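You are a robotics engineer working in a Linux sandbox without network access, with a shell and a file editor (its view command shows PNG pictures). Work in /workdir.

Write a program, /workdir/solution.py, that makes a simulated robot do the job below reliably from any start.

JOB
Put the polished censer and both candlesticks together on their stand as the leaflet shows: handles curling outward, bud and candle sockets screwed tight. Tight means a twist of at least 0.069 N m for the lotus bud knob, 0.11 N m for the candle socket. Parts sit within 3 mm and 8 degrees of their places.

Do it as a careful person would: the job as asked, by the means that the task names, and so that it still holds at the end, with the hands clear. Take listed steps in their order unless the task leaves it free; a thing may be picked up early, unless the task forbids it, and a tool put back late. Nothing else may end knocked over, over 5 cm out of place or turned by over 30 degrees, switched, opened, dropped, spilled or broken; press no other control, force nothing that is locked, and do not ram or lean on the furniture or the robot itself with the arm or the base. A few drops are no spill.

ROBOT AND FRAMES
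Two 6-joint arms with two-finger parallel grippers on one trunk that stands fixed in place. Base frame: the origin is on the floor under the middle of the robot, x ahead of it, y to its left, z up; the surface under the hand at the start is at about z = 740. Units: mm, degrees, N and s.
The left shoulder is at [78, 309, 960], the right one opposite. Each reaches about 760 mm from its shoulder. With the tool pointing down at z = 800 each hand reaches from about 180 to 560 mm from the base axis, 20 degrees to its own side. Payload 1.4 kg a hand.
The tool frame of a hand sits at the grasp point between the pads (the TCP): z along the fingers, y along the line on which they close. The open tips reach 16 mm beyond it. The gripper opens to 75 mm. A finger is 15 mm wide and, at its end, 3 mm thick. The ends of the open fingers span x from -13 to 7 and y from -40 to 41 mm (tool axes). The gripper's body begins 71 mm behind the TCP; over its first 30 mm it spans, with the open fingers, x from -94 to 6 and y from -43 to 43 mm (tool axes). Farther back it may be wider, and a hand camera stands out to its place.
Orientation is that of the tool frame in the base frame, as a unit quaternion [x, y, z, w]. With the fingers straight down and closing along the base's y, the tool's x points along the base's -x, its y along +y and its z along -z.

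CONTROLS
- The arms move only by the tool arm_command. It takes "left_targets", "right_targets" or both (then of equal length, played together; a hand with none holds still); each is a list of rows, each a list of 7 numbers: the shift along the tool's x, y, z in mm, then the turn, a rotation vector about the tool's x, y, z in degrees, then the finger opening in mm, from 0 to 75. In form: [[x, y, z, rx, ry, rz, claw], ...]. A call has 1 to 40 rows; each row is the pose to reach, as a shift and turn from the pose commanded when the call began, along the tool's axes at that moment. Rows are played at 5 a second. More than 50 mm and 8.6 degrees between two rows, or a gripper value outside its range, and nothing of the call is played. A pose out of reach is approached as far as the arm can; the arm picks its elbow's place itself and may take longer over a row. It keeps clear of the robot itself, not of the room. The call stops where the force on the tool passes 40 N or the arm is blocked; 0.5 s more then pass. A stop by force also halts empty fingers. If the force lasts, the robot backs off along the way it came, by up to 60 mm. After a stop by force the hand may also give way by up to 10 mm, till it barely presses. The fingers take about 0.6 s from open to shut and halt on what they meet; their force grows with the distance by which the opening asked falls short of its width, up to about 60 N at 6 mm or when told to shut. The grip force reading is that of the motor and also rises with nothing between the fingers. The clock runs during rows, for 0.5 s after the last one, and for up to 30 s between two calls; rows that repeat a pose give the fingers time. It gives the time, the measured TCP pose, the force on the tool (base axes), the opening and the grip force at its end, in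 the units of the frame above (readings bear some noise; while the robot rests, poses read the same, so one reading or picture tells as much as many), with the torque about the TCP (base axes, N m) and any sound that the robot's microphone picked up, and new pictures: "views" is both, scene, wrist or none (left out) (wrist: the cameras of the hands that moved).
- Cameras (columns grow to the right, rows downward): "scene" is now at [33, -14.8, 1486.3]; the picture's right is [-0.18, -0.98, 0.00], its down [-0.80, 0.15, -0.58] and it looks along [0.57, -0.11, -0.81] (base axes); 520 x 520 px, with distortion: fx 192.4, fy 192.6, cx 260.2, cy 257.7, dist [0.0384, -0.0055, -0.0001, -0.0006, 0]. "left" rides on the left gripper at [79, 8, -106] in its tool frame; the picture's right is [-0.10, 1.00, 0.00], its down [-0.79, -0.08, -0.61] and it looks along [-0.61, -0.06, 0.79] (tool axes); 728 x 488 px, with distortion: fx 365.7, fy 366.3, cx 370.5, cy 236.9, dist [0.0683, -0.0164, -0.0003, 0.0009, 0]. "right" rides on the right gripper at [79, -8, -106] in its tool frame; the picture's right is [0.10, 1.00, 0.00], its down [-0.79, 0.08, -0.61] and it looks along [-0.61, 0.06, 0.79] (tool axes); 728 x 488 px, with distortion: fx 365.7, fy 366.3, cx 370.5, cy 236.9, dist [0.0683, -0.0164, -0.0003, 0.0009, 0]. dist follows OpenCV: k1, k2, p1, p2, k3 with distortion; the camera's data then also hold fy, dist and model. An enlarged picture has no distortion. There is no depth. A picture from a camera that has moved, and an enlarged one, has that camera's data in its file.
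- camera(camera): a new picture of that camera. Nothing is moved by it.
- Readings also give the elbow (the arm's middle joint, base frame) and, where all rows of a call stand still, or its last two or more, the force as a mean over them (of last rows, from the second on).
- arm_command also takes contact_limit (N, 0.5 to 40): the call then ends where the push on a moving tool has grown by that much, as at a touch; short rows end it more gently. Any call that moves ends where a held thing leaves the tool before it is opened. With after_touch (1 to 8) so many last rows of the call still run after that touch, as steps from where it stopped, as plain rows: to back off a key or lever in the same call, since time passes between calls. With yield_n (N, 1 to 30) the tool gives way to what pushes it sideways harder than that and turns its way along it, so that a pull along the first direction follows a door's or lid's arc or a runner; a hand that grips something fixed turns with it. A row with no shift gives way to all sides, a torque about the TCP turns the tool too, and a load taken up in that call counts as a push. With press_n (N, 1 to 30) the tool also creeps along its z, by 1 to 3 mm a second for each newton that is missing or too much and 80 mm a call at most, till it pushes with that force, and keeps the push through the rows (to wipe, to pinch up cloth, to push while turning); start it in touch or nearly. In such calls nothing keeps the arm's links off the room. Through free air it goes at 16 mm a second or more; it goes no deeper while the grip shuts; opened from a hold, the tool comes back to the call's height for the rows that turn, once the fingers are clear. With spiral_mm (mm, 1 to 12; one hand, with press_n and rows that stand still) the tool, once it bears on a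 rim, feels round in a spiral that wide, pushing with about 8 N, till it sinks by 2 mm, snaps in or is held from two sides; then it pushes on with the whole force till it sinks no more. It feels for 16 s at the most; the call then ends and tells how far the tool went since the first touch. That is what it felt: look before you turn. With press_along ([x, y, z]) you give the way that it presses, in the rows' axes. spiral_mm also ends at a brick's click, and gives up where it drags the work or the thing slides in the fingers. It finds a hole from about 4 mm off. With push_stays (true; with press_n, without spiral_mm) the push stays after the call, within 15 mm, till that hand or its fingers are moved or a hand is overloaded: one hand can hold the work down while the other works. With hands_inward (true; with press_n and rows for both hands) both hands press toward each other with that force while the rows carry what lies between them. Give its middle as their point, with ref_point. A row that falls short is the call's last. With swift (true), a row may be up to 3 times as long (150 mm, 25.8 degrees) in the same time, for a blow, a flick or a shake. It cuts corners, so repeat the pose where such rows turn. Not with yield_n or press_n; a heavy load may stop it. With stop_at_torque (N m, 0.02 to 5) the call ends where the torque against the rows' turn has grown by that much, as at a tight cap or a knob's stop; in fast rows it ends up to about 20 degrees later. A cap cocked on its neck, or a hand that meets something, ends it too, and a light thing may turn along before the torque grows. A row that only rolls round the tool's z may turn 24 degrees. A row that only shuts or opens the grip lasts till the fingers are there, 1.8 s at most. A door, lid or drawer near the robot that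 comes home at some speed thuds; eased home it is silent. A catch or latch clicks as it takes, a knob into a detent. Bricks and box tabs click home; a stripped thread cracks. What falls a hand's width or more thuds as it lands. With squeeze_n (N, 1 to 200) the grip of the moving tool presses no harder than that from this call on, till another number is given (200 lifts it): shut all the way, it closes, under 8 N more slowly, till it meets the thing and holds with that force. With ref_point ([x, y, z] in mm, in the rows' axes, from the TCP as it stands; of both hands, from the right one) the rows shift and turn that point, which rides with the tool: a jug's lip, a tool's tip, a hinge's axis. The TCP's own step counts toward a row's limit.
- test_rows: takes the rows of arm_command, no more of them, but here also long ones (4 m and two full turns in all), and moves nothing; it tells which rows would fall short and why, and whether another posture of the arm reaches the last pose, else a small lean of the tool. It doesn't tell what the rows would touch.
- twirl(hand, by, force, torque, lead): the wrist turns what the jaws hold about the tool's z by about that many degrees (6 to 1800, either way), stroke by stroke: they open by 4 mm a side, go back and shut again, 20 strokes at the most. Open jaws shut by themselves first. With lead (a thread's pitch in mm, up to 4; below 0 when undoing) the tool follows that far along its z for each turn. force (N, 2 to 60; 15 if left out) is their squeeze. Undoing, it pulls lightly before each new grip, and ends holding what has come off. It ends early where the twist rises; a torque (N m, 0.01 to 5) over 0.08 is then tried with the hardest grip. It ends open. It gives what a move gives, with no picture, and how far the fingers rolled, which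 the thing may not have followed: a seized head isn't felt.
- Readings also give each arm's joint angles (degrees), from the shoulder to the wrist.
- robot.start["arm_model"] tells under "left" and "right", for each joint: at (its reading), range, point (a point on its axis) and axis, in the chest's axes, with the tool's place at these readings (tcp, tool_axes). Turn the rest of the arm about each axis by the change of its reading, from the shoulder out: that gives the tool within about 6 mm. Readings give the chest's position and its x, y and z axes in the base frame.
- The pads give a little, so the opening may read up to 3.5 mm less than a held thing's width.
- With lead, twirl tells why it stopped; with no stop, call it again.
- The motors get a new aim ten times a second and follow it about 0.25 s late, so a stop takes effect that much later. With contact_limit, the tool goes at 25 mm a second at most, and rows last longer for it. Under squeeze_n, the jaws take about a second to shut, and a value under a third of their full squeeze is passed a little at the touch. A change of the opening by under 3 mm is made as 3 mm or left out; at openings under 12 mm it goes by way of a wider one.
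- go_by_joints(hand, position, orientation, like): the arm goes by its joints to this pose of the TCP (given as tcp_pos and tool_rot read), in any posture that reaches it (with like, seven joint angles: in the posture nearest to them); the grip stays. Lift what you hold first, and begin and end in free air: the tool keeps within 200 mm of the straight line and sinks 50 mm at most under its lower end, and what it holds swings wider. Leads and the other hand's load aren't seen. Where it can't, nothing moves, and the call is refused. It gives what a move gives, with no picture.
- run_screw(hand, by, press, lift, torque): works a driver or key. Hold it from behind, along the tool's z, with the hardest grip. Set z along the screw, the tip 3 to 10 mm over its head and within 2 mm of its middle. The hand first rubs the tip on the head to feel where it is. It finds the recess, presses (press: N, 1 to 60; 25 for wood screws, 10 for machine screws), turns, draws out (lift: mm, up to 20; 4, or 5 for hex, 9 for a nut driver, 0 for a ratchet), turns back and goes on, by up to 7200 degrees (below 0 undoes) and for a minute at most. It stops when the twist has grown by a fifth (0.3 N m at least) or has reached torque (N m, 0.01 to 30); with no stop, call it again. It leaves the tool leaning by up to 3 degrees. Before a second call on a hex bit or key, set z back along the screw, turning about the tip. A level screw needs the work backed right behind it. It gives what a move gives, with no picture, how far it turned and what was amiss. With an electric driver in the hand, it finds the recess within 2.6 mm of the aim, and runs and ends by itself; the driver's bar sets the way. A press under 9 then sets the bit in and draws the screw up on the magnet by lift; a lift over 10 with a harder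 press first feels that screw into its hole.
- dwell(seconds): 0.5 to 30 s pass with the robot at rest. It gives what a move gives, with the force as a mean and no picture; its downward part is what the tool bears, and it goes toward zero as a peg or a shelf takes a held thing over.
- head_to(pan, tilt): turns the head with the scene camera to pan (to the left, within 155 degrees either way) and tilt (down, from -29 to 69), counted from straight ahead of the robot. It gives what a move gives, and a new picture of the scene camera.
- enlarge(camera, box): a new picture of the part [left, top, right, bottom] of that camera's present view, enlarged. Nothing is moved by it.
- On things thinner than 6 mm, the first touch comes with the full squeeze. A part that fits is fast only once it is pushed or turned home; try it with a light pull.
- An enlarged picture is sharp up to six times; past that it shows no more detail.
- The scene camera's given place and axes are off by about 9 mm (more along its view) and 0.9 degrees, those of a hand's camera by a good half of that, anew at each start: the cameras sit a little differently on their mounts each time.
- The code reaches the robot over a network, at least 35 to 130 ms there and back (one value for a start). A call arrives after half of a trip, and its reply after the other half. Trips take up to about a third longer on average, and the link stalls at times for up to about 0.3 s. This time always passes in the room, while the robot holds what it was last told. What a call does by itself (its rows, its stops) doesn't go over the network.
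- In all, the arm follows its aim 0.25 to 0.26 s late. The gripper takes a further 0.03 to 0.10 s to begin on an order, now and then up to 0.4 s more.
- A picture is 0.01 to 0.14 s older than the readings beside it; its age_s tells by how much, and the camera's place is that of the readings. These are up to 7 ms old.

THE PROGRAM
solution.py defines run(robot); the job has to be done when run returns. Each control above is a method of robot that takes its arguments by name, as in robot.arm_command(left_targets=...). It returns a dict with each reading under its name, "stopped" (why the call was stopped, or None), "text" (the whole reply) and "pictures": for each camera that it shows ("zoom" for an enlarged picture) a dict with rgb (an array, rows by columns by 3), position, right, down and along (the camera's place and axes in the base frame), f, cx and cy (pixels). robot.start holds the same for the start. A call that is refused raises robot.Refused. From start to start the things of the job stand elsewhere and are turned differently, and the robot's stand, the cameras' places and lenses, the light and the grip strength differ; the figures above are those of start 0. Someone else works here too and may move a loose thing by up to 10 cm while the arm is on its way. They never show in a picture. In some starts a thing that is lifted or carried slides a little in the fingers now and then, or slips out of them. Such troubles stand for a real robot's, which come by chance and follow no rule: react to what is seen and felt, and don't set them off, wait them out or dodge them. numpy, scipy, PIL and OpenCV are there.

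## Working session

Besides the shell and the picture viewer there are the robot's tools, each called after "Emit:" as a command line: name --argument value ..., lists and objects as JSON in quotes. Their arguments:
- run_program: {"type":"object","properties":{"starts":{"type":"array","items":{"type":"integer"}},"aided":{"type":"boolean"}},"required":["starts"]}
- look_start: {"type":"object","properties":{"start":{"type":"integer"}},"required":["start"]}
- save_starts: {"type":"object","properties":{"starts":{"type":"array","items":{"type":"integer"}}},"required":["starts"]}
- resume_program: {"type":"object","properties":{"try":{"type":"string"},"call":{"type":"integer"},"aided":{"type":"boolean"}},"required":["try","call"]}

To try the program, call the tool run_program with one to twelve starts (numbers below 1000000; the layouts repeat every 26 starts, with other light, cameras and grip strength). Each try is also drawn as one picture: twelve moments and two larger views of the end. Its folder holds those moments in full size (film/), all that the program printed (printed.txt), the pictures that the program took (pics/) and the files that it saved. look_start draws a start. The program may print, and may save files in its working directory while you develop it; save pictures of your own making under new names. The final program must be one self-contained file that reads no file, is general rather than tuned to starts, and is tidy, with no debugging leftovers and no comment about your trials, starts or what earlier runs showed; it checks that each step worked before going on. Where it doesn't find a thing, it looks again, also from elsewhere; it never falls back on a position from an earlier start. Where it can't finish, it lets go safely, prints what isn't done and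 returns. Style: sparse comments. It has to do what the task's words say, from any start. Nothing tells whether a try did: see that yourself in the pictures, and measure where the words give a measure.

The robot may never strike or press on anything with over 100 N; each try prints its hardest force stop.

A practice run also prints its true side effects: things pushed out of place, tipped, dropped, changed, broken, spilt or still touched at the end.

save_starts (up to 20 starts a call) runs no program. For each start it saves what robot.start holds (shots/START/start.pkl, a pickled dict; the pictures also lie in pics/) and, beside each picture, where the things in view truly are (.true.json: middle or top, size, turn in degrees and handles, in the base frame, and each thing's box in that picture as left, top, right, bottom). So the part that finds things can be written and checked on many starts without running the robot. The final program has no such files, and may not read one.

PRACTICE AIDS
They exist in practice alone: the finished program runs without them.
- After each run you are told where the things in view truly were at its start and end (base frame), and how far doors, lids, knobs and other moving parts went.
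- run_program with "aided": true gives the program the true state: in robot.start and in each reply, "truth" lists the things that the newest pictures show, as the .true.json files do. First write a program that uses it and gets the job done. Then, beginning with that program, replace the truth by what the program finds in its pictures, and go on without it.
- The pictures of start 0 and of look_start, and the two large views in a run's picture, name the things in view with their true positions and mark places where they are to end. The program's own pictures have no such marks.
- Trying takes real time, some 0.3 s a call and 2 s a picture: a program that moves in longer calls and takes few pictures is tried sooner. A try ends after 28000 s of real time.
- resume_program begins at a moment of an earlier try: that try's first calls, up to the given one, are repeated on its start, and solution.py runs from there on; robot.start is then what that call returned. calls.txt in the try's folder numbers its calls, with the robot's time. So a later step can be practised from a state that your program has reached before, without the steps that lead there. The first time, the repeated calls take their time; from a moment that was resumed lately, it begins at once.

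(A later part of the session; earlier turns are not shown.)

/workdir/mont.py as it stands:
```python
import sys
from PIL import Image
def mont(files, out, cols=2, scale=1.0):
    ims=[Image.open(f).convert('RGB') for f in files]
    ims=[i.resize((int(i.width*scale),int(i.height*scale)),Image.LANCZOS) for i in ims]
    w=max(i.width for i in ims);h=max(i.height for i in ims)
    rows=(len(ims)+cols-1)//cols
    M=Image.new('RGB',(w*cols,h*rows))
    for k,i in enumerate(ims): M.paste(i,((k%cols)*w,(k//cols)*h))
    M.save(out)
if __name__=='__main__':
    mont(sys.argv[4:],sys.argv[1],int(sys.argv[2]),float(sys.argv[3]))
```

```bash
cd /workdir; cat src/g_job.py src/h_run.py; cat dev/hooks.py; cat build.py
```

```text
# ---------------------------------------------------------------- handling parts

# The least turn that takes each thread home, and the most that the arm's friction adds to the torque read, in N m.
THREAD, FREE_TWIST = dict(bud=2300, socket=1550), .12
# Where to try next for a seat, along the direction that the hand's camera sees worst.
DITHER = (0, 0, 0, 1.4, -1.4, 2.8, -2.8)


def expect(bench, arm, thing, view):
    """Makes sure that the picture shows the thing where it should be, or else looks for it afresh."""
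    if not (view.trusted and (present(thing) or thing.base and thing.base.home and present(thing, .3))):
        bench.forget(thing)
        bench.things += find(view, bench.things, arm.bodies())
        raise Trouble(f'the {thing.kind} is not where it was')


def grip(bench, thing, move):
    arm, kind = move.arm, thing.kind
    rise = headroom(kind, thing.T)

    def grasp(sought=None):
        expect(bench, arm, thing, bench.look(arm, sought))
        return thing.T @ move.tool

    arm.opening = min(move.width + SPARE, 75)
    bench.travel(arm, arm.solve(shift(z=rise) @ thing.T @ move.tool))
    bench.slide(arm, shift(z=7) @ grasp(thing))
    T = grasp()
    arm.line_up(T @ shift(*PAD), shift(*PAD), 1, 2)
    arm.lower(T, np.eye(4))
    T = grasp()
    arm.fingers(0)
    note('picked', kind, between(T, arm.tool), arm.gap, move.width)
    if not -5 < arm.gap - move.width < 4.5:
        bench.forget(thing)
        raise Trouble(f'the {kind} is not between the fingers')
    off = between(shift(*PAD), inv(arm.tool) @ T @ shift(*PAD))
    arm.grip = arm.gripped = slipped(off[0], off[2], off[4]) @ inv(move.tool)


def lift(bench, arm, thing):
    arm.held, thing.base = thing, None
    thing.lifts += 1
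    bench.withdraw(arm, 30)
    check_held(bench, arm, bench.look(arm))
    arm.gripped = arm.grip


def check_held(bench, arm, view):
    if arm.gap < 2 or not bench.look_at_held(arm, view):
        raise Trouble(f'the {arm.held.kind} has left the fingers')


def release(bench, arm, rise):
    arm.held = None
    arm.rest(2)
    arm.fingers(arm.gap + SPARE)
    bench.withdraw(arm, rise)


def best_turn(bench, arm, T, rise, turning=False):
    """The symmetric copy of the held part's goal pose that suits the arm best."""
    thing = arm.held
    poses = T @ symmetries(thing.kind)
    costs = tool_costs(arm, poses @ inv(arm.grip), arm.gap, bench.relief(), rise, True)
    costs = for_turning(costs) if turning else costs
    if np.isinf(costs.min()):
        raise Trouble(f'the {thing.kind} cannot be put there as it is held')
    return poses[costs.argmin()]


def insert(bench, arm, seat):
    """Brings the held part over its seat, lines it up and lowers it till it sits."""
    thing, base, depth = arm.held, seat.base, seat.depth
    place = inv(base.T) @ best_turn(bench, arm, seat.pose, depth + 25, thing.kind in SCREWED)
    entry = 5.5 if depth > 11 else 4

    def goal(height):
        return shift(z=height) @ base.T @ place

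    def measure():
        view = bench.look(arm)
        if not (view.trusted and any(present(t) for t in bench.things if t.chain()[-1] is base.chain()[-1])):
            raise Trouble(f'the {base.kind} is not where it was')
        check_held(bench, arm, view)
        if watched:
            bench.look_across(arm, base)

    def height():
        return (arm.tool @ arm.grip - goal(0))[2, 3]

    def line_up(aside):
        for _ in range(3):
            measure()
            note('over', between(goal(depth), arm.tool @ arm.grip))
            before = arm.tool @ arm.grip
            arm.line_up(shift(*aside) @ goal(depth), arm.grip, .35, 5 if thing.kind in ROUND else .4)
            if norm(between(before, arm.tool @ arm.grip)[:3]) < 1.5:
                break

    bench.travel(arm, arm.solve(goal(depth + 25) @ inv(arm.grip)))
    watched = False
    for attempt, dither in enumerate(DITHER):
        # A hand's camera sees a handle between its fingers only edge-on, and judges any part's distance poorly.
        if attempt == (0 if thing.kind == 'handle' else 1):
            watched = bench.watch(arm)
        measure()
        aside = dither * unit(np.cross(arm.tool[:3, 1], (0, 0, 1)))
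        bench.slide(arm, shift(*aside) @ goal(depth + 6) @ inv(arm.grip), 5)
        line_up(aside)
        # The bowl tips if one of its ears is pressed.
        arm.lower(goal(depth - entry), arm.grip, 1 if thing.kind == 'handle' else 2)
        note('entry', between(goal(depth), arm.tool @ arm.grip))
        measure()
        note('entry', between(goal(depth), arm.tool @ arm.grip))
        if height() < depth - entry + 2:
            if thing.kind in SCREWED:
                break
            bench.slide(arm, shift(*aside) @ goal(-2) @ inv(arm.grip), 4)
            arm.lower(goal(-3), arm.grip, 1)
            note('seated', between(goal(0), arm.tool @ arm.grip))
            if height() < 2:
                break
            if thing.kind == 'handle' and height() < 7:
                # A peg that jams aslant rights itself when it is let go.
                arm.fingers(arm.gap + 6)
                arm.fingers(0)
                arm.lower(goal(0), arm.grip, 0)
                break
        bench.slide(arm, goal(depth + 20) @ inv(arm.grip))
        arm.sync()
    else:
        raise Trouble(f'the {thing.kind} does not go in')
    thing.sit(base, place)


def screw(bench, arm, thing):
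    """Turns the gripped part home in strokes, pressing down so that its base takes up the twist."""
    arm.held, width = None, arm.gap
    angles = np.arange(-77, 78, 7)
    tools = thing.T @ shift(z=1) @ rz(angles) @ inv(arm.grip)
    blocked = np.isinf(tool_costs(arm, tools, width, bench.relief([thing]), 6, True))
    first, last = angles[blocked & (angles < -1)].max(initial=-99), angles[blocked & (angles > 1)].min(initial=99)
    angles, tools = (x[(angles > first) & (angles < last)] for x in (angles, tools))
    if np.ptp(angles) < 30:
        raise Trouble(f'there is no room to turn the {thing.kind}')
    back = arm.solve(tools)
    push = min(20, 68 / norm(between(fk(arm.hand, arm.q), fk(arm.hand, arm.q + arm.pushing(arm.q)))[:3]))
    arm.follow(arm.solve(shift(z=3) @ tools[angles < 1][::-1]), 3)
    limit = max(thing.turned, THREAD[thing.kind]) + 1200
    while thing.turned < limit:
        arm.fingers(width + SPARE + 2, 2)
        arm.follow(np.r_[back[:-1:2], back[[-1, -1]]], swift=True)
        arm.fingers(0, 3)
        if abs(arm.gap - width) > 3:
            bench.forget(thing)
            raise Trouble(f'the {thing.kind} has come off its thread')
        note('regrip', between(tools[-1], arm.tool).round(1))
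        stroke = np.r_[back[[-1]], back[::-1], back[:1]]
        arm.follow(stroke, np.minimum(np.arange(1, len(stroke) + 1) / 3, 1) * push)
        thing.twists.append(arm.reply[f'{arm.hand}_torque'][2])
        thing.turned += np.ptp(angles)
        note('twist', len(thing.twists), round(thing.turned), push, thing.twists[-1], arm.reply[arm.hand + '_force'][2], between(tools[0], arm.tool)[:3].round(1))
        arm.follow(np.array([arm.q] * 3), np.array([2, 1, 0]) * push / 3)
        gained = np.array(thing.twists[-2:]) - min(np.median(thing.twists), FREE_TWIST)
        if thing.turned > THREAD[thing.kind] and gained.min() > .08 and gained.mean() > .11:
            return
    raise Trouble(f'the {thing.kind} does not come tight')


def set_down(bench, arm, places, onward=0):
    """Sets the held part down at the best of these places."""
    thing = arm.held
    for _ in range(3):
        tools, costs = landings(arm, thing.kind, arm.grip, arm.gap, places, bench.relief(), True)
        costs += np.reshape(onward, (-1, 1, 1))
        if np.isinf(costs.min(initial=np.inf)):
            raise Trouble(f'the {thing.kind} cannot be set down as it is held')
        i, j, k = np.unravel_index(costs.argmin(), costs.shape)
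        T, planned = tools[i, j, k], arm.grip
        bench.travel(arm, arm.solve(shift(z=25) @ T))
        check_held(bench, arm, bench.look(arm))
        if norm(between(planned, arm.grip)) < 4:
            break
    bench.slide(arm, shift(z=5) @ T, 6)
    arm.lower(shift(z=-1.5) @ T, np.eye(4))
    note('set down', between(T, arm.tool), _, k, costs.min(), places[i][:3, 3])
    centre = apply(arm.tool @ arm.grip, thing.shape.mid * [1, 1, .5])
    thing.T = shift(*(centre - apply(places[i], thing.shape.mid * [1, 1, .5]))[:2]) @ places[i]
    release(bench, arm, headroom(thing.kind, thing.T))


def put_away(bench, arm):
    """Puts the held part where it stands safely."""
    kind, relief = arm.held.kind, bench.relief()
    if kind == 'handle':
        seats = [s for s in handle_stations(bench.things) if occupant(bench.things, s) is None]
        costs = [tool_costs(arm, s.pose[None] @ inv(arm.grip), arm.gap, relief, 37, True)[0] for s in seats]
        if min(costs, default=np.inf) < np.inf:
            with suppress(Trouble):
                insert(bench, arm, seats[np.argmin(costs)])
                return release(bench, arm, 50)
    barred = near(np.array([t.T for t in bench.all('stand') if t is not arm.held]).reshape(-1, 4, 4))
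    for lying in (True, False) if kind == 'handle' else (False, True)[:1 + (kind in LAID)]:
        with suppress(Trouble):
            places = free_places(bench, kind, relief, barred, lying)
            return set_down(bench, arm, places, norm(places[:, :2, 3] - arm.tool[:2, 3], axis=1) / 100)


def shove(bench, thing, arm, start, end):
    note('shove', thing.kind, arm.hand, start[:3, 3], end[:3, 3], lean_of(start))
    arm.opening = 0
    bench.travel(arm, arm.solve(shift(z=40) @ start))
    bench.look(arm)
    bench.slide(arm, shift(z=7) @ start)
    arm.lower(start, np.eye(4), 0)
    bench.slide(arm, end, 4)
    bench.slide(arm, nudge(end, between(end, start) * .2))
    bench.withdraw(arm, 40)
    arm.fingers(40)
    bench.forget(thing)
    bench.survey()


def carry_out(bench, thing, move, seat):
    arm, kind = move.arm, thing.kind
    note('bring', kind, arm.hand, move.cost, thing.centre, move.places is not None)
    on_thread = kind in SCREWED and thing.base
    grip(bench, thing, move)
    if not on_thread:
        lift(bench, arm, thing)
        if isinstance(move.places, np.ndarray):
            set_down(bench, arm, move.places, move.onward)
            if kind == 'stand':
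                bench.survey()
            return
        insert(bench, arm, move.places or seat)
    if kind in SCREWED:
        screw(bench, arm, thing)
        thing.home = True
    release(bench, arm, headroom(kind, thing.T))
    if not (bench.look(arm).trusted and present(thing, .4)):
        bench.survey()
    note('DONE', kind, thing.score, thing.contrast, truth_of(kind))
# ---------------------------------------------------------------- the job

HARD = 6


def unfinished(bench):
    """The kinds of part that are not yet in place, in the leaflet's order."""
    return [kind for kind in STEPS if sum(t.home for t in bench.all(kind)) < NEEDED[kind]]


def let_go(bench, arm):
    """Leaves the hand open, empty and raised."""
    thing = arm.held
    if thing:
        arm.rest(4)
        if arm.gap > 2:
            with suppress(Trouble):
                bench.withdraw(arm, 30)
                bench.look_at_held(arm, bench.look(arm))
                put_away(bench, arm)
        if arm.held:
            thing.T = arm.tool @ arm.grip
            bench.forget(thing)
    if arm.opening == 0:
        release(bench, arm, 40)


def choose(bench, kind):
    """The next move toward having the parts of this kind in place."""
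    for absent in bench.missing('stand', 'block', *STEPS):
        if absent in ('stand', kind) or not bench.setbacks and kind == 'plinth':
            bench.hunt(absent)
    if kind == 'plinth' and bench.all('stand')[0].lifts < 4 and rehearse(bench) > HARD:
        with suppress(Trouble):
            return stand_move(bench)
    with suppress(Trouble):
        later = [t for t in hemmed_in(bench) if t.kind != kind or NEEDED[kind] > 1]
        return clear_away(bench, later, near(bench.all('stand')[0].T))
    return with_room(bench, kind)


def awkward(bench, kind):
    """The loose parts of this kind that have eluded the fingers, or offer them no grasp."""
    return [t for t in loose_parts(bench) if t.kind == kind and (
        norm((t.centre - bench.lost_at)[:2]) < 25 or site_costs(bench, kind, t.T, bench.relief([t])).min() > 15)]


def recover(bench):
    """Empties the hands and looks afresh."""
    for arm in bench.arms:
        arm.sync()
    for arm in bench.arms:
        let_go(bench, arm)
    bench.survey()


def assemble(bench):
    moves, record, stuck = 0, 0, False
    while unfinished(bench) and bench.setbacks < 12 and moves < 25:
        moves += 1
        try:
            kind = unfinished(bench)[0]
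            if stuck and awkward(bench, kind):
                shove(bench, *best_shove(bench, awkward(bench, kind)))
            stuck = False
            carry_out(bench, *choose(bench, kind))
            if not unfinished(bench):
                bench.survey()
        except Trouble as why:
            print(why)
            note('TROUBLE', why, truth_of((unfinished(bench) or ['bud'])[0]))
            bench.setbacks += 1
            stuck = bench.setbacks % 3 == 0
            for _ in range(3):
                with suppress(Trouble):
                    recover(bench)
                    break
        if sum(t.home for t in bench.things) > record:
            moves, record, bench.setbacks = 0, sum(t.home for t in bench.things), 0
        note(bench)


def run(robot):
    bench = Bench(robot)
    try:
        for arm in bench.arms:
            arm.sync()
        bench.survey()
        for arm in bench.arms:
            bench.calibrate(arm)
        assemble(bench)
    except (Trouble, robot.Refused) as why:
        print(why)
        with suppress(Trouble, robot.Refused):
            recover(bench)
    print('Not in place: ' + ', '.join(unfinished(bench)) if unfinished(bench) else 'The set is assembled.')
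# ---- dev hooks
import sys,pickle,time,os
sys.path.insert(0,'/workdir/dev')
from PIL import Image
np.set_printoptions(precision=2,suppress=True,linewidth=200)
class _Rec:
    def __init__(s,robot): s._r=robot;s.start=robot.start;s.Refused=robot.Refused;s.n=0;s.last=robot.start;s.truth=robot.start.get('truth');s.t=0
    def __getattr__(s,name):
        def f(**k):
            r=getattr(s._r,name)(**k);s.n+=1;s.last=r;s.t=r.get('time',s.t)
            if r.get('truth'): s.truth=r['truth']
            for l in r['text'].split('\n'):
                if any(w in l.lower() for w in('sound','heard','click','thud','crack','short','slid')): note('TEXT',l[:200])
            return r
        return f
_R=None;_log=open('log.txt','w',buffering=1)
_homes=[1]
def note(*a,across=None):
    if across: _overlay(across[0],across[1],[b for b in across[2].bodies() if b is not across[2].held],f'a{_R.n:04d}.jpg');pickle.dump(dict(rgb=across[0].rgb,f=across[0].f,c=across[0].c,T=across[0].T,bodies=[(getattr(b,'kind','handle'),b.T) for b in across[1]],tool=across[2].tool,gap=across[2].gap),open(f'across{_R.n:04d}.pkl','wb'))
    if isinstance(a[0],Bench):
        n=sum(t.home for t in a[0].things)
        if n!=_homes[0] or not os.path.exists('state_1.pkl'): _homes[0]=n;save_state(a[0],n)
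        return
    print(f'[{_R.n} {_R.t:.0f}s c{time.process_time():.0f}]',*[f'{x:.2f}' if isinstance(x,float) else x for x in a],file=_log)
def _kind(t): return {'knob':'bud'}.get(t['name'].split()[-1],t['name'].split()[-1])
def truth_of(kind): return [(t['centre'],t['yaw'],t['tilt']) for t in _R.truth or () if _kind(t)==kind]
def _overlay(view,bodies,others,name):
    im=view.rgb.copy()
    for b in bodies:
        l=outline(view,b,[*bodies,*others],1500)
        for p in l.u[::2]: cv2.circle(im,tuple(int(v) for v in np.round(p*16)),7,(255,0,255),-1,cv2.LINE_AA,4)
    Image.fromarray(im).save(name,quality=90)
_look=Bench.look
def _look2(self,arm,focus=None):
    T0=arm.tool;v=_look(self,arm,focus);seen=[t for t in self.things if t.seen>0 and t is not arm.held and t.kind!='leaflet']
    note('look',arm.hand,v.trusted,'d',between(T0,arm.tool).round(1),' '.join(f'{t.kind[:4]}{t.score:.2f}/{t.contrast:.1f}' for t in seen if t.seen>150))
    _overlay(v,seen,arm.bodies(),f'o{_R.n:04d}.jpg')
    return v
Bench.look=_look2
_held=Bench.look_at_held
def _offset(t):
    c=[x for x in _R.truth or () if _kind(x)==t.kind]
    if not c: return None,None
    x=min(c,key=lambda x:norm(t.centre-x['centre']));return t.centre-x['centre'],x['tilt']
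def _held2(self,arm,v):
    g=arm.gripped;t=arm.held
    keep=(dict(rgb=v.rgb,f=v.f,c=v.c,T=v.T,things=[(t.kind,t.T) for t in self.things if t is not arm.held],kind=t.kind,tool=arm.tool,q=arm.q,gap=arm.gap,grip=arm.gripped,hand=arm.hand,truth=_R.truth))
    ok=_held(self,arm,v)
    if g is not arm.gripped or not ok: pickle.dump(keep,open(f'held{_R.n:04d}.pkl','wb'))
    d,tl=_offset(t);ref=[o for o in (_offset(x)[0] for x in self.things if x is not t and x.seen>100 and x.kind!='leaflet' and x.score>.45) if o is not None]
    err=((d-np.median(ref,0))@arm.tool[:3,:3]).round(1) if d is not None and ref else None
    note('held',t.kind,'SLID' if g is not arm.gripped else '',f'gap {arm.gap} err(tool axes)',err,'tilt',round(float(tilt(t.T))),tl)
    _overlay(v,[x for x in self.things if (x.seen>0 or x is t) and x.kind!='leaflet'],arm.bodies()[:3],f'o{_R.n:04d}.jpg')
    return ok
Bench.look_at_held=_held2
def record(robot):
    global _R
    _R=_Rec(robot);return _R
def save_state(bench,name):
    ts=bench.things
    d=dict(n=_R.n,things=[(t.kind,t.T,ts.index(t.base) if t.base else None,{k:v for k,v in vars(t).items() if k in('home','turned','twists','lifts','place')}) for t in ts],
           arms=[{k:(ts.index(v) if isinstance(v,Thing) else v) for k,v in vars(a).items() if k not in('robot','reply')} for a in bench.arms],
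           bench={k:v for k,v in vars(bench).items() if k not in('robot','things','arms')})
    pickle.dump(d,open(f'state_{name}.pkl','wb'));note('STATE',name)
def load_state(robot,path):
    d=pickle.load(open(path,'rb'));_R.n=d['n'];b=Bench.__new__(Bench);vars(b).update(d['bench']);b.robot=robot
    b.things=[Thing(k,T) for k,T,_,_ in d['things']]
    for t,(_,_,i,x) in zip(b.things,d['things']): t.base=None if i is None else b.things[i];vars(t).update(x)
    b.arms=[]
    for x in d['arms']:
        a=Arm.__new__(Arm);vars(a).update(x);a.robot=robot;a.held=None if a.held is None else b.things[a.held];b.arms.append(a)
    return b
_play=Arm.play;_pl=open('plays.pkl','wb')
def _play2(self,aims,*a,**k):
    q0,a0=self.q,self.aim
    try: _play(self,aims,*a,**k)
    finally:
        pickle.dump(dict(n=_R.n,hand=self.hand,q0=q0,a0=a0,aims=np.array(aims),q=self.q,held=self.held and self.held.kind,grip=self.grip,by=[sys._getframe(i).f_code.co_name for i in(1,2,3)],tag=getattr(self,'tag',None),force=self.reply[self.hand+'_force'],torque=self.reply[self.hand+'_torque'],gap=self.gap),_pl);_pl.flush()
Arm.play=_play2

_survey=Bench.survey
def _survey2(self,*a,**k):
    before=list(self.things);v=_survey(self,*a,**k);_overlay(v,self.things,[],f's{_R.n:04d}.jpg')
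    note('survey gone',[(t.kind,round(t.score,2),round(t.contrast,2)) for t in before if t not in self.things],'new',[t.kind[:4] for t in self.things if t not in before],'missing',list((NEEDED-Counter(t.kind for t in self.things)).elements()))
    return v
Bench.survey=_survey2

_run=run
def run(robot): _run(record(robot))
import glob,sys,re
def source(): return '\n\n'.join(open(f).read() for f in sorted(glob.glob('/workdir/src/*.py')))
if __name__=='__main__':
    s=source();open('/workdir/dev/sol.py','w').write(s)
    if sys.argv[1:]==['final']: open('/workdir/solution.py','w').write(re.sub(r'(?m)^ *note\(.*\n','',s))
    elif sys.argv[1:]: open('/workdir/solution.py','w').write(s+'\n\n'+open('/workdir/dev/hooks.py').read()+'\n\n'+open(f'/workdir/dev/{sys.argv[1]}.py').read())
```

```bash
cd /workdir; cat dev/lg.sh; dev/lg.sh 043_start11 860 1130 "." 230 | head -90
```

```text
#!/bin/bash
# usage: lg.sh run from to pattern
awk -v a=$2 -v b=$3 '{n=substr($1,2)+0} n>=a&&n<=b' /workdir/runs/$1/log.txt | grep -E "$4" | sed 's/s c[0-9]*\]/]/; s/err(tool axes)//; s/np.float64//g; s/\.0,/,/g; s/  */ /g' | cut -c1-${5:-150}
[861 1141] look left True d [ 0.2 0.1 0.1 0. -0. 0. ] stan0.77/0.5 bowl0.54/0.1 foot0.76/0.7 dish0.66/0.8 bud0.59/0.4 lid0.76/0.4
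[861 1141] fits 9.06 0.52 [-0.2 -0. -0. 0. -0.1 -0. ] 12.72 0.58 [-0.2 -0. -0.4 0.1 -0.1 -0. ]
[861 1141] held handle gap 5.5 [-0.9 0.3 0.3] tilt 0 1
[862 1141] across 0.36 0.47 554.88 [-1. -0.3 0. -0. -0. 0.1] [ 0.2 -0. -0.1 -0. -0. -0.2]
[862 1141] over [ 1.85 -0.64 5.95 0.17 0.03 0.43]
[867 1148] entry [-1. 1.11 -7.97 0.91 1.37 0.12]
[868 1148] look left True d [-0. -0.2 0.1 -0. 0. 0. ] bowl0.56/0.2 foot0.81/0.7 dish0.68/0.8 bud0.59/0.5 lid0.75/0.4
[868 1148] fits 2.16 0.38 [-0.2 -0. -0.1 0. -0.1 -0. ] 2.27 0.39 [-0.1 -0. -0.2 0. -0.1 -0. ]
[868 1148] held handle gap 5.5 [-0.2 0.6 -0.4] tilt 2 1
[869 1148] across 0.38 0.49 441.49 [-0.4 0.4 -0.1 -0. -0. 0.1] [ 0.1 -0.3 0.6 0.6 -0.4 -0.2]
[869 1148] entry [-1.77 0.36 -8.3 0.33 1.99 0.18]
[872 1153] seated [-1.82 -0.48 -1.15 -0.11 0.56 -0.29]
[876 1158] look left True d [-0.6 -0.1 -0.5 0.1 0.1 -0.1] stan0.86/0.9 hand0.69/0.7 foot0.75/0.7 dish0.69/0.7 bud0.49/0.4 stem0.69/1.0 lid0.81/0.9
[876 1158] DONE handle 0.69 0.74 [([422, -58, 843.0], -92, 0), ([487, 331, 779.0], -35, 0)]
[876 1158] STATE 6
[876 1158] bring handle left 12.11 [499.61 323.16 778.7 ] True
[881 1173] look left True d [ 0.1 -1.4 0.2 0.1 0. -0. ] bloc0.85/0.8 hand0.66/0.8 sock0.73/1.0
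[883 1175] look left False d [-0.1 0.4 0.1 -0. 0. 0. ] bloc0.22/0.4 hand0.07/0.0 sock0.15/0.3 dish0.44/0.6
[883 1175] TROUBLE the handle is not where it was [([422, -58, 843.0], -92, 0), ([499, 326, 783.0], -34, 21)]
[896 1184] inspect handle 340 0.46 0.68 0.59 [-0. -0.1 -0.3 0. -1. -0. ]
[896 1184] inspect bowl 775 0.53 0.33 0.58 [-0. -0. 0.1 0.6 -0.2 -0.3]
[896 1184] inspect bud 126 0.64 0.36 0.67 [-0. -0. -0.3 -0. -0.2 0. ]
[896 1184] inspect plinth 808 0.57 0.35 0.70 [-0.1 -0.1 -1.4 0.5 -0.1 0. ]
[896 1184] inspect lid 351 0.64 0.50 0.67 [-0. 0.1 -0.5 -0.3 0.5 -0. ]
[896 1184] survey gone [] new ['hand'] missing []
[896 1184] bring handle left 12.77 [499.35 323.57 778.7 ] True
[899 1190] look left True d [ 0.1 -0.6 -0.2 0.1 -0. -0.1] bloc0.83/0.7 sock0.72/1.0 hand0.64/0.8
[901 1193] look left True d [ 0.1 -1. 0.3 0.1 -0. -0.1] bloc0.81/0.7 sock0.69/1.0 dish0.80/0.6 hand0.43/0.8
[913 1206] look left True d [-0.4 -0. -0.1 0.1 0.1 0.1] bloc0.78/0.5 sock0.63/1.0 dish0.75/0.5 hand0.65/1.0
[914 1208] picked handle [-4.61 -2.76 -1.57 0.53 0.96 -0.58] 0.00 14
[914 1208] TROUBLE the handle is not between the fingers [([422, -58, 843.0], -92, 0), ([494, 335, 779.0], -30, 5)]
[930 1220] inspect handle 340 0.45 0.68 0.59 [-0. -0.1 -0.4 0. -1. -0.1]
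[930 1220] inspect bowl 738 0.53 0.41 0.57 [-0. -0. 0.1 0.6 -0.3 -0.5]
[930 1220] inspect bud 126 0.65 0.35 0.66 [-0. 0. -0.3 -0.1 -0.1 0. ]
[930 1220] inspect plinth 808 0.56 0.37 0.71 [-0.1 -0.1 -1.4 0.5 -0.1 -0. ]
[930 1220] inspect lid 348 0.63 0.50 0.67 [-0. 0.1 -0.4 -0.3 0.5 0. ]
[930 1220] survey gone [] new ['hand'] missing []
[930 1220] bring handle left 14.22 [503.72 327.22 778.7 ] True
[933 1226] look left True d [-0.1 0.4 -0.3 -0.1 -0. 0. ] bloc0.86/0.8 sock0.73/1.0 hand0.67/0.8
[935 1229] look left True d [ 0.1 -0.5 0.6 0. -0.1 -0.1] bloc0.82/0.7 sock0.71/1.0 dish0.81/0.8 hand0.48/0.8
[949 1244] look left True d [-0.6 0.5 -0.3 0.1 0.1 0.1] bloc0.81/0.5 sock0.68/1.0 dish0.74/0.6 hand0.65/0.9
[950 1246] picked handle [-6.7 -1.39 -1.86 1.09 0.85 -0.7 ] 0.00 14
[950 1246] TROUBLE the handle is not between the fingers [([422, -58, 843.0], -92, 0), ([500, 338, 779.0], -27, 5)]
[966 1257] inspect handle 340 0.46 0.68 0.59 [-0. -0.1 -0.3 0. -1.1 -0.1]
[966 1257] inspect bowl 738 0.54 0.39 0.58 [-0. -0. 0.1 0.6 -0.3 -0.5]
[966 1257] inspect bud 126 0.66 0.35 0.67 [-0. 0. -0.3 -0.1 -0.1 0. ]
[966 1257] inspect plinth 809 0.56 0.39 0.71 [-0.1 -0.1 -1.4 0.6 -0.1 -0. ]
[966 1257] inspect lid 348 0.63 0.48 0.68 [-0. 0.1 -0.4 -0.4 0.5 0. ]
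[966 1257] survey gone [] new ['hand'] missing []
[966 1257] bring handle left 14.09 [509.1 329.76 778.7 ] True
[969 1264] look left True d [ 0. 0.4 -0.3 -0. 0. -0. ] bloc0.84/0.8 sock0.75/1.0 hand0.69/0.8
[971 1267] look left False d [ 0. 0.4 0.1 -0.1 -0. 0. ] bloc0.32/0.5 sock0.70/1.0 hand0.09/0.0
[971 1267] TROUBLE the handle is not where it was [([422, -58, 843.0], -92, 0), ([508, 335, 781.0], -28, 19)]
[984 1275] inspect handle 340 0.45 0.68 0.59 [-0. -0.1 -0.4 -0. -1. -0.1]
[984 1275] inspect bowl 738 0.54 0.40 0.58 [-0. -0. -0. 0.6 -0.2 -0.5]
[984 1275] inspect bud 126 0.65 0.36 0.66 [-0. 0. -0.2 -0.1 -0.2 0. ]
[984 1275] inspect plinth 809 0.56 0.36 0.71 [-0.1 -0.1 -1.4 0.5 -0.1 0. ]
[984 1275] inspect lid 348 0.62 0.49 0.67 [-0. 0.1 -0.4 -0.4 0.5 -0. ]
[984 1275] survey gone [] new ['hand'] missing []
[984 1275] bring handle left 14.22 [509.86 330.15 778.7 ] True
[987 1282] look left True d [-0. -0.3 -0.1 0. -0. -0. ] bloc0.84/0.7 sock0.75/1.0 hand0.67/0.8
[989 1285] look left True d [-0. -0.5 0.4 0. -0. -0.1] bloc0.81/0.7 sock0.75/1.0 dish0.42/0.5 hand0.52/0.8
[997 1293] look left True d [-0.4 -0.3 -0.1 0.1 -0. 0.1] bloc0.83/0.5 sock0.74/1.0 dish0.77/0.8 hand0.45/0.9
[998 1295] picked handle [-2.6 -3.25 -0.86 -0.87 -0.34 -1.72] 0.00 14
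[998 1295] TROUBLE the handle is not between the fingers [([422, -58, 843.0], -92, 0), ([505, 341, 779.0], -24, 5)]
[1014 1307] inspect handle 340 0.45 0.68 0.59 [-0. -0.1 -0.3 0. -1.1 -0.1]
[1014 1307] inspect bowl 738 0.53 0.34 0.58 [-0. -0. 0. 0.6 -0.2 -0.5]
[1014 1307] inspect bud 126 0.66 0.36 0.67 [ 0. 0. -0.2 -0.1 -0.1 0. ]
[1014 1307] inspect plinth 808 0.56 0.39 0.70 [-0.1 -0.1 -1.5 0.6 -0.1 0. ]
[1014 1307] inspect lid 348 0.63 0.49 0.67 [-0. 0.1 -0.4 -0.4 0.5 -0. ]
[1014 1307] survey gone [] new ['hand'] missing []
[1014 1307] bring handle left 17.99 [514.26 333.5 778.7 ] True
[1017 1313] look left True d [-0. 0.4 -0.2 -0.1 0.1 0. ] bloc0.85/0.9 sock0.75/1.0 hand0.67/0.8
[1019 1316] look left True d [-0. -0.6 0.3 -0. -0.1 -0. ] bloc0.82/0.6 sock0.73/1.0 dish0.84/1.0 hand0.73/1.0
[1031 1330] look left True d [-0.3 0.4 -0. 0. -0. 0. ] bloc0.82/0.4 sock0.73/1.0 dish0.78/0.9 hand0.67/0.9
[1032 1331] picked handle [-3.47 -0.59 -0.94 0.46 -0.41 -0.22] 0.00 14
[1032 1331] TROUBLE the handle is not between the fingers [([422, -58, 843.0], -92, 0), ([523, 349, 779.0], -14, 0)]
[1048 1343] inspect handle 340 0.46 0.68 0.59 [-0. -0.1 -0.4 -0.1 -1.1 -0.1]
[1048 1343] inspect bowl 738 0.54 0.40 0.58 [-0. -0. -0.1 0.6 -0.1 -0.5]
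[1048 1343] inspect bud 126 0.66 0.35 0.67 [-0. 0. -0.2 -0.2 -0.1 0. ]
[1048 1343] inspect plinth 812 0.56 0.38 0.71 [-0.1 -0.1 -1.4 0.6 -0.1 0. ]
[1048 1343] inspect lid 348 0.62 0.48 0.67 [-0. 0.1 -0.4 -0.4 0.5 0. ]
[1048 1343] survey gone [('block', (0.15), (0.25))] new ['bloc', 'hand'] missing []
[1048 1343] bring handle left 12.34 [531.92 343.07 778.7 ] True
[1051 1349] look left True d [ 0.9 0.2 -0.7 0.2 0.2 0. ] stem0.73/1.0 dish0.75/0.7 bloc0.73/1.0 hand0.57/1.0
[1053 1352] look left True d [-0. -0.7 0.3 -0.2 -0.2 -0. ] stem0.76/1.0 dish0.74/0.6 bloc0.72/1.0 hand0.59/1.0
[1057 1356] look left True d [-0.1 0.5 -0.2 0.1 -0. 0. ] stem0.76/1.0 dish0.74/0.6 bloc0.73/1.0 hand0.60/1.0
[1058 1358] picked handle [-1.82 -0.05 -1.35 -0.23 0.37 0.49] 5.50 6
[1060 1359] look left True d [-0. -0.1 -0.2 0. -0.1 -0. ] stem0.74/1.0 dish0.73/0.6 bloc0.72/1.0
[1060 1359] fits 87.40 0.72 [ 0.3 -0.1 -0.3 0.2 0.6 0.1] 86.79 0.72 [ 0.4 -0.2 -0.5 0.4 0.3 0.3]
```

```bash
cd /workdir; sed -n 1060,1106p runs/043_start11/calls.txt | cut -c1-220; python mont.py /tmp/m.jpg 3 .6 runs/043_start11/o0881.jpg runs/043_start11/o0883.jpg runs/043_start11/o0899.jpg runs/043_start11/o0901.jpg runs/043_start11/o0913.jpg; ls runs/043_start11 | grep -E "^[oa]1(0[6-9]|10)"
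```

```text
1060 1359.4 s camera
1061 1363.8 s arm_command
1062 1364.5 s go_by_joints
1063 1373.0 s arm_command
1064 1373.1 s camera
1065 1373.3 s camera
1066 1373.7 s enlarge
1067 1375.0 s arm_command
1068 1375.0 s camera
1069 1375.4 s enlarge
1070 1377.1 s arm_command
1071 1378.4 s arm_command
1072 1379.8 s arm_command
1073 1380.9 s arm_command
1074 1381.7 s arm_command
1075 1382.8 s arm_command
1076 1382.9 s camera
1077 1383.4 s enlarge
1078 1385.1 s arm_command
1079 1386.3 s arm_command
1080 1387.4 s arm_command
1081 1388.6 s arm_command
1082 1389.8 s arm_command
1083 1390.9 s arm_command
1084 1392.1 s arm_command
1085 1393.2 s arm_command
1086 1394.6 s arm_command
1087 1395.4 s arm_command
1088 1396.5 s arm_command
1089 1397.7 s arm_command
1090 1398.9 s arm_command
1091 1400.0 s arm_command
1092 1400.1 s camera
1093 1400.6 s enlarge
1094 1402.2 s arm_command
1095 1403.3 s arm_command
1096 1404.5 s arm_command
1097 1405.7 s arm_command
1098 1406.8 s arm_command
1099 1408.0 s arm_command
1100 1409.2 s arm_command
1101 1410.3 s arm_command
1102 1411.5 s arm_command
1103 1412.2 s go_by_joints
1104 1413.0 s go_by_joints
1105 1414.4 s arm_command
1106 1416.0 s arm_command
a1066.jpg
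a1069.jpg
a1077.jpg
a1093.jpg
o1060.jpg
o1064.jpg
o1065.jpg
o1068.jpg
o1076.jpg
o1092.jpg
o1107.jpg
```

View /tmp/m.jpg

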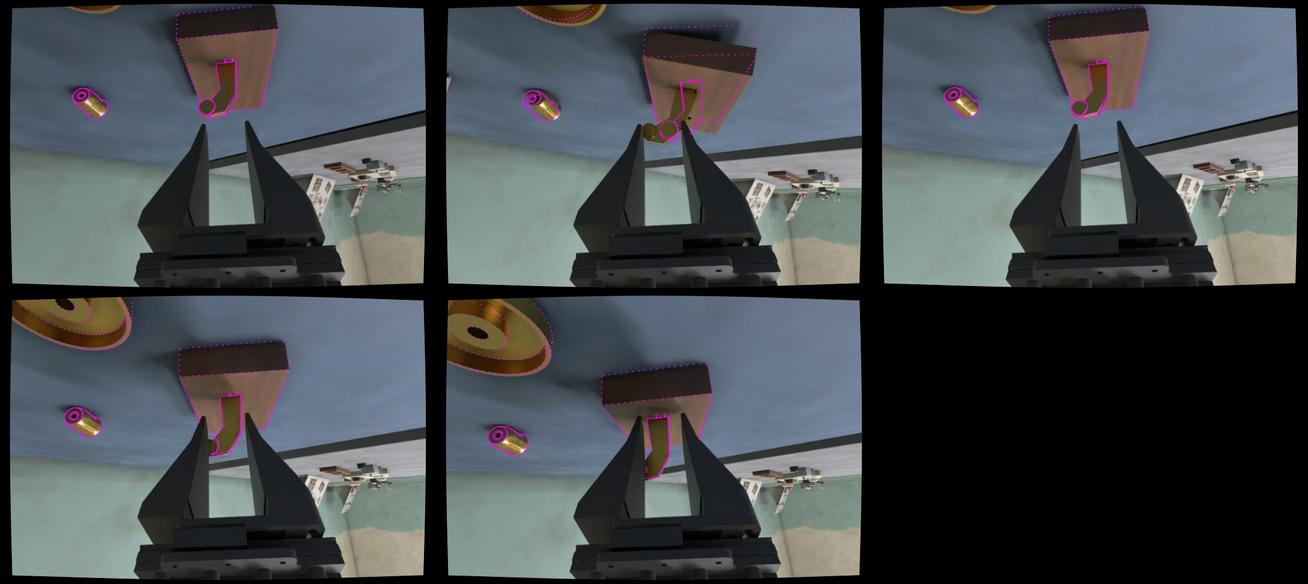

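```bash
cd /workdir; dev/lg.sh 043_start11 1060 1110 "look|held|across|over|entry|viewp|TROUB|TEXT" 230; dev/lg.sh 043_start11 1111 1700 "bring|viewp|TROUB|TEXT|picked|set down|over" 200 | head -60; cat dev/st.py
```

```text
[1060 1359] look left True d [-0. -0.1 -0.2 0. -0.1 -0. ] stem0.74/1.0 dish0.73/0.6 bloc0.72/1.0
[1060 1359] held handle gap 5.5 [-0.9 0.8 0.9] tilt 1 1
[1062 1364] viewpoint right 47.06 19.04 339.14 [67. 59. 50. 32. 33. 40.]
[1064 1373] look right True d [-0.2 0.6 -0.3 -0.1 -0.1 0.1] sock0.64/1.0 stem0.76/0.9 dish0.72/0.7 foot0.50/0.0 bloc0.75/0.8 hand0.60/1.0
[1065 1373] look left True d [ 0.7 0. -0.1 0.1 0. 0.1] sock0.69/0.8 dish0.53/0.6 foot0.78/1.0 bloc0.85/1.0
[1065 1373] held handle gap 5.5 [-1.6 -0.3 1.4] tilt 0 1
[1066 1373] across 0.75 0.50 557.77 [ 0. -0.8 0. -0.1 0.1 0.1] [ 0.7 0.4 -0.9 -0.5 -0.9 0.2]
[1067 1375] TEXT left hand out of reach, approached as far as the arm can: row 1 (row 1: the arm would meet the other arm; short by 15.0 mm and 2.0 degrees)
[1068 1375] look left True d [ 0.2 0. 0.1 -0. -0. -0. ] sock0.68/0.7 dish0.60/0.8 foot0.80/1.0 bloc0.86/1.0
[1068 1375] held handle gap 5.5 [-0.4 -0.3 0. ] tilt 1 1
[1069 1375] across 0.78 0.49 569.03 [-0.3 0.2 0.8 0.1 -0. 0. ] [-0.1 0.3 0.1 -0.3 -0.1 0.3]
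[1069 1375] over [ 2.35 1.89 27.62 -0.93 -0.21 -0.74]
[1074 1382] TEXT left hand out of reach, approached as far as the arm can: row 1 (row 1: joint 4 at its end (1 is at the shoulder); short by 20.0 mm and 1.0 degrees)
[1076 1383] look left True d [-1.3 -0.8 -0. 0. 0.1 -0. ] stan0.62/0.9 sock0.59/0.8 foot0.66/1.0 stem0.65/0.9 dish0.65/0.6 foot0.69/1.0 bloc0.85/1.0
[1076 1383] held handle gap 5.5 [-0.6 -0.9 -1.7] tilt 8 8
[1077 1383] across 0 0.47 799.54 [-0. 0. -0. -0. 0. 0.] [-1.5 0.5 2.8 -0.6 -0.2 0.2]
[1077 1383] over [ 38.72 1.9 154.9 -1.08 -8.35 -0.58]
[1087 1395] TEXT left hand out of reach, approached as far as the arm can: row 1 (row 1: joint 4 at its end (1 is at the shoulder); short by 9.0 mm and 1.0 degrees)
[1092 1400] look left True d [ 0.1 -0.1 0.2 -0.1 0. 0. ] stan0.70/1.0 sock0.63/0.7 dish0.65/0.7 foot0.67/0.9 bloc0.86/1.0
[1092 1400] held handle gap 5.5 [-0.6 -0.5 -1.1] tilt 15 15
[1093 1400] across 0 0.48 845.47 [-0. 0. -0. -0. -0. 0.] [-1.6 0.7 2.4 -0.7 0.1 0.4]
[1093 1400] over [ 44.92 4.33 202.81 -2.45 -14.5 -0.56]
[1102 1412] TEXT left hand out of reach, approached as far as the arm can: row 3 (row 3: the arm would meet the other arm; short by 4.0 mm and 0.0 degrees)
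[1102 1412] TROUBLE the left arm did not get to its goal [([422, -58, 843.0], -92, 0), ([545, 345, 924.0], -104, 7)]
[1107 1416] look left True d [-0. 0.1 -0.1 0. -0. -0. ] stan0.65/0.9 sock0.63/0.8 foot0.62/1.0 stem0.62/0.9 dish0.64/0.7 foot0.69/0.9 bloc0.86/1.0
[1107 1416] held handle gap 5.5 [-1. -0.6 -0.9] tilt 8 8
[1111 1431] viewpoint right -11.47 21.55 334.05 [52. 60. 48. 32. -5. -1.]
[1119 1443] over [-1.11 -1.12 4.16 -0.03 0.82 -0.26]
[1130 1454] over [ 2.13 1.79 5.38 0.7 0.17 -0.31]
[1157 1487] bring handle left 12.98 [532.59 341.98 778.7 ] True
[1168 1503] picked handle [-0.67 0.4 -1.01 0.47 0.21 -0.06] 5.20 6
[1172 1510] viewpoint right 44.80 22.82 455.35 [75. 41. 67. 34. 27. 38.]
[1178 1522] TEXT left hand out of reach, approached as far as the arm can: row 4 (row 4: the arm would meet the other arm; short by 7.0 mm and 1.0 degrees)
[1180 1522] over [ 1.64 1.4 17.32 0.09 -0.74 -0.19]
[1190 1534] TEXT left hand out of reach, approached as far as the arm can: row 1 (row 1: joint 4 at its end (1 is at the shoulder); short by 9.0 mm and 0.0 degrees)
[1196 1539] over [ 35.43 3.59 130.35 -3.24 -5.79 0.39]
[1212 1556] over [ 39.73 6.11 135.29 -4.39 -7.02 -0.9 ]
[1227 1575] TEXT left hand out of reach, approached as far as the arm can: row 2 (row 2: the arm would meet the other arm; short by 38.0 mm and 4.0 degrees)
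[1227 1575] TROUBLE the left arm did not get to its goal [([422, -58, 843.0], -92, 0), ([562, 351, 920.0], -104, 9)]
[1235 1593] viewpoint right -5.51 12.99 275.98 [ 52. 68. 42. 30. -32. -31.]
[1244 1607] over [-2.67 0.92 5.8 1.25 5.51 0.06]
[1250 1613] over [ 2.43 -1.22 5.47 0.31 4.59 -0.51]
[1275 1643] bring handle left 16.46 [531.58 341.1 778.7 ] True
[1285 1659] picked handle [-3.04 0.59 -5.5 -0.27 0.67 0.63] 5.20 6
[1289 1666] viewpoint right 49.81 16.12 321.88 [68. 60. 56. 13. 11. 14.]
[1291 1675] TEXT right hand out of reach, approached as far as the arm can: row 1 (row 1: the arm would meet the other arm; short by 28.0 mm and 2.0 degrees)
[1295 1677] TEXT left hand out of reach, approached as far as the arm can: row 1 (row 1: the arm would meet the other arm; short by 8.0 mm and 1.0 degrees)
[1297 1677] over [ 2.26 3.15 21.14 -0.56 -0.15 0.9 ]
[1301 1682] TEXT left hand out of reach, approached as far as the arm can: row 1 (row 1: the arm would meet the other arm; short by 19.0 mm and 2.0 degrees)
[1302 1683] TEXT left hand out of reach, approached as far as the arm can: row 1 (row 1: the arm would meet the other arm; short by 10.0 mm and 2.0 degrees)
[1313 1694] over [ 31.9 8.31 112.4 -15.12 -5.62 2.71]
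[1316 1698] TEXT left hand out of reach, approached as far as the arm can: row 1 (row 1: the arm would meet the other arm; short by 6.0 mm and 1.0 degrees)
[1317 1699] TEXT left hand out of reach, approached as far as the arm can: row 1 (row 1: the arm would meet the other arm; short by 5.0 mm and 2.0 degrees)
[1318 1700] TEXT left hand out of reach, approached as far as the arm can: row 1 (row 1: the arm would meet the other arm; short by 7.0 mm and 2.0 degrees)
[1329 1710] over [ 35.34 7.84 120.62 -12.88 -5.94 3.16]
[1333 1716] TEXT left hand out of reach, approached as far as the arm can: row 1 (row 1: the arm would meet the other arm; short by 4.0 mm and 1.0 degrees)
[1334 1717] TEXT left hand out of reach, approached as far as the arm can: row 1 (row 1: the arm would meet the other arm; short by 5.0 mm and 1.0 degrees)
[1342 1726] TEXT left hand out of reach, approached as far as the arm can: row 1 (row 1: the arm would meet the other arm; short by 12.0 mm and 1.0 degrees)
[1342 1726] TROUBLE the left arm did not get to its goal [([422, -58, 843.0], -92, 0), ([542, 347, 907.0], -104, 7)]
[1351 1745] viewpoint right -6.81 18.07 337.39 [50. 55. 62. 20. -5. -2.]
[1359 1757] over [ 1.31 -0.41 8.25 0.44 -0.62 -0.37]
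[1369 1767] over [ 3.56 0.89 8.19 0.77 -1.05 -0.33]
[1393 1796] bring handle left 17.14 [530.27 340.78 778.7 ] True
[1405 1814] picked handle [-0.66 1.26 1.48 0.45 -0.05 0.35] 5.50 6
[1409 1820] viewpoint right 45.03 21.95 412.44 [74. 47. 62. 34. 34. 43.]
[1410 1828] TEXT right hand out of reach, approached as far as the arm can: row 36 (row 36: the arm would meet the other arm; short by 28.0 mm and 2.0 degrees)
[1415 1831] TEXT left hand out of reach, approached as far as the arm can: row 1 (row 1: the arm would meet the other arm; short by 9.0 mm and 1.0 degrees)
[1417 1831] over [ 1.8 2.45 24.43 -1.21 -0.16 -0.73]
[1422 1837] TEXT left hand out of reach, approached as far as the arm can: row 1 (row 1: the arm would meet the other arm; short by 4.0 mm and 0.0 degrees)
[1424 1839] TEXT left hand out of reach, approached as far as the arm can: row 1 (row 1: joint 4 at its end (1 is at the shoulder); short by 23.0 mm and 2.0 degrees)
[1433 1848] over [ 60.73 2.23 191.59 -6.11 -11.96 -1.12]
[1434 1850] TEXT left hand out of reach, approached as far as the arm can: row 2 (row 2: the arm would meet the other arm; short by 3.0 mm and 2.0 degrees)
[1437 1853] TEXT left hand out of reach, approached as far as the arm can: row 2 (row 2: the arm would meet the other arm; short by 3.0 mm and 1.0 degrees)
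[1438 1854] TEXT left hand out of reach, approached as far as the arm can: row 1 (row 1: the arm would meet the other arm; short by 7.0 mm and 2.0 degrees)
[1445 1862] TEXT left hand out of reach, approached as far as the arm can: row 1 (row 1: joint 4, 6 at its end (1 is at the shoulder); short by 9.0 mm and 2.0 degrees)
[1449 1864] over [ 70.66 9.71 202.75 -13.15 -15.66 -4.29]
[1450 1866] TEXT left hand out of reach, approached as far as the arm can: row 3 (row 3: the arm would meet the other arm; short by 3.0 mm and 2.0 degrees)
[1451 1867] TEXT left hand out of reach, approached as far as the arm can: row 1 (row 1: the arm would meet the other arm; short by 7.0 mm and 1.0 degrees)
[1452 1868] TEXT left hand out of reach, approached as far as the arm can: row 1 (row 1: the arm would meet the other arm; short by 4.0 mm and 1.0 degrees)
[1453 1868] TEXT left hand out of reach, approached as far as the arm can: row 1 (row 1: the arm would meet the other arm; short by 3.0 mm and 1.0 degrees)
[1454 1869] TEXT left hand out of reach, approached as far as the arm can: row 1 (row 1: the arm would meet the other arm; short by 5.0 mm and 1.0 degrees)
[1464 1881] TEXT left hand out of reach, approached as far as the arm can: row 5 (row 5: joint 4, 6 at its end (1 is at the shoulder); short by 29.0 mm and 4.0 degrees)
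[1464 1881] TROUBLE the left arm did not get to its goal [([422, -58, 843.0], -92, 0), ([577, 359, 885.0], -108, 20)]
[1473 1902] viewpoint right 48.07 25.31 424.80 [73. 59. 37. 52. 5. 15.]
[1474 1910] TEXT right hand out of reach, approached as far as the arm can: row 38 (row 38: the arm would meet the other arm; short by 22.0 mm and 2.0 degrees)
[1480 1913] over [ 0. -1.48 4.06 -0.84 0.19 -0.65]
import sys;sys.path.insert(0,'/workdir/dev')
from sol import *
import sol,pickle,time
np.set_printoptions(precision=2,suppress=True,linewidth=200)
sol.note=lambda *a,**k:None
def load(path):
    d=pickle.load(open(path,'rb'));b=Bench.__new__(Bench);vars(b).update(d['bench']);b.robot=None
    b.things=[Thing(k,T) for k,T,_,_ in d['things']]
    for t,(_,_,i,x) in zip(b.things,d['things']): t.base=None if i is None else b.things[i];vars(t).update(x)
    for t in b.things:
        if t.base and not hasattr(t,'place'): t.place=inv(t.base.T)@t.T
    b.arms=[]
    for x in d['arms']:
        a=Arm.__new__(Arm);vars(a).update(x);a.held=None if a.held is None else b.things[a.held];b.arms.append(a)
    return b
```

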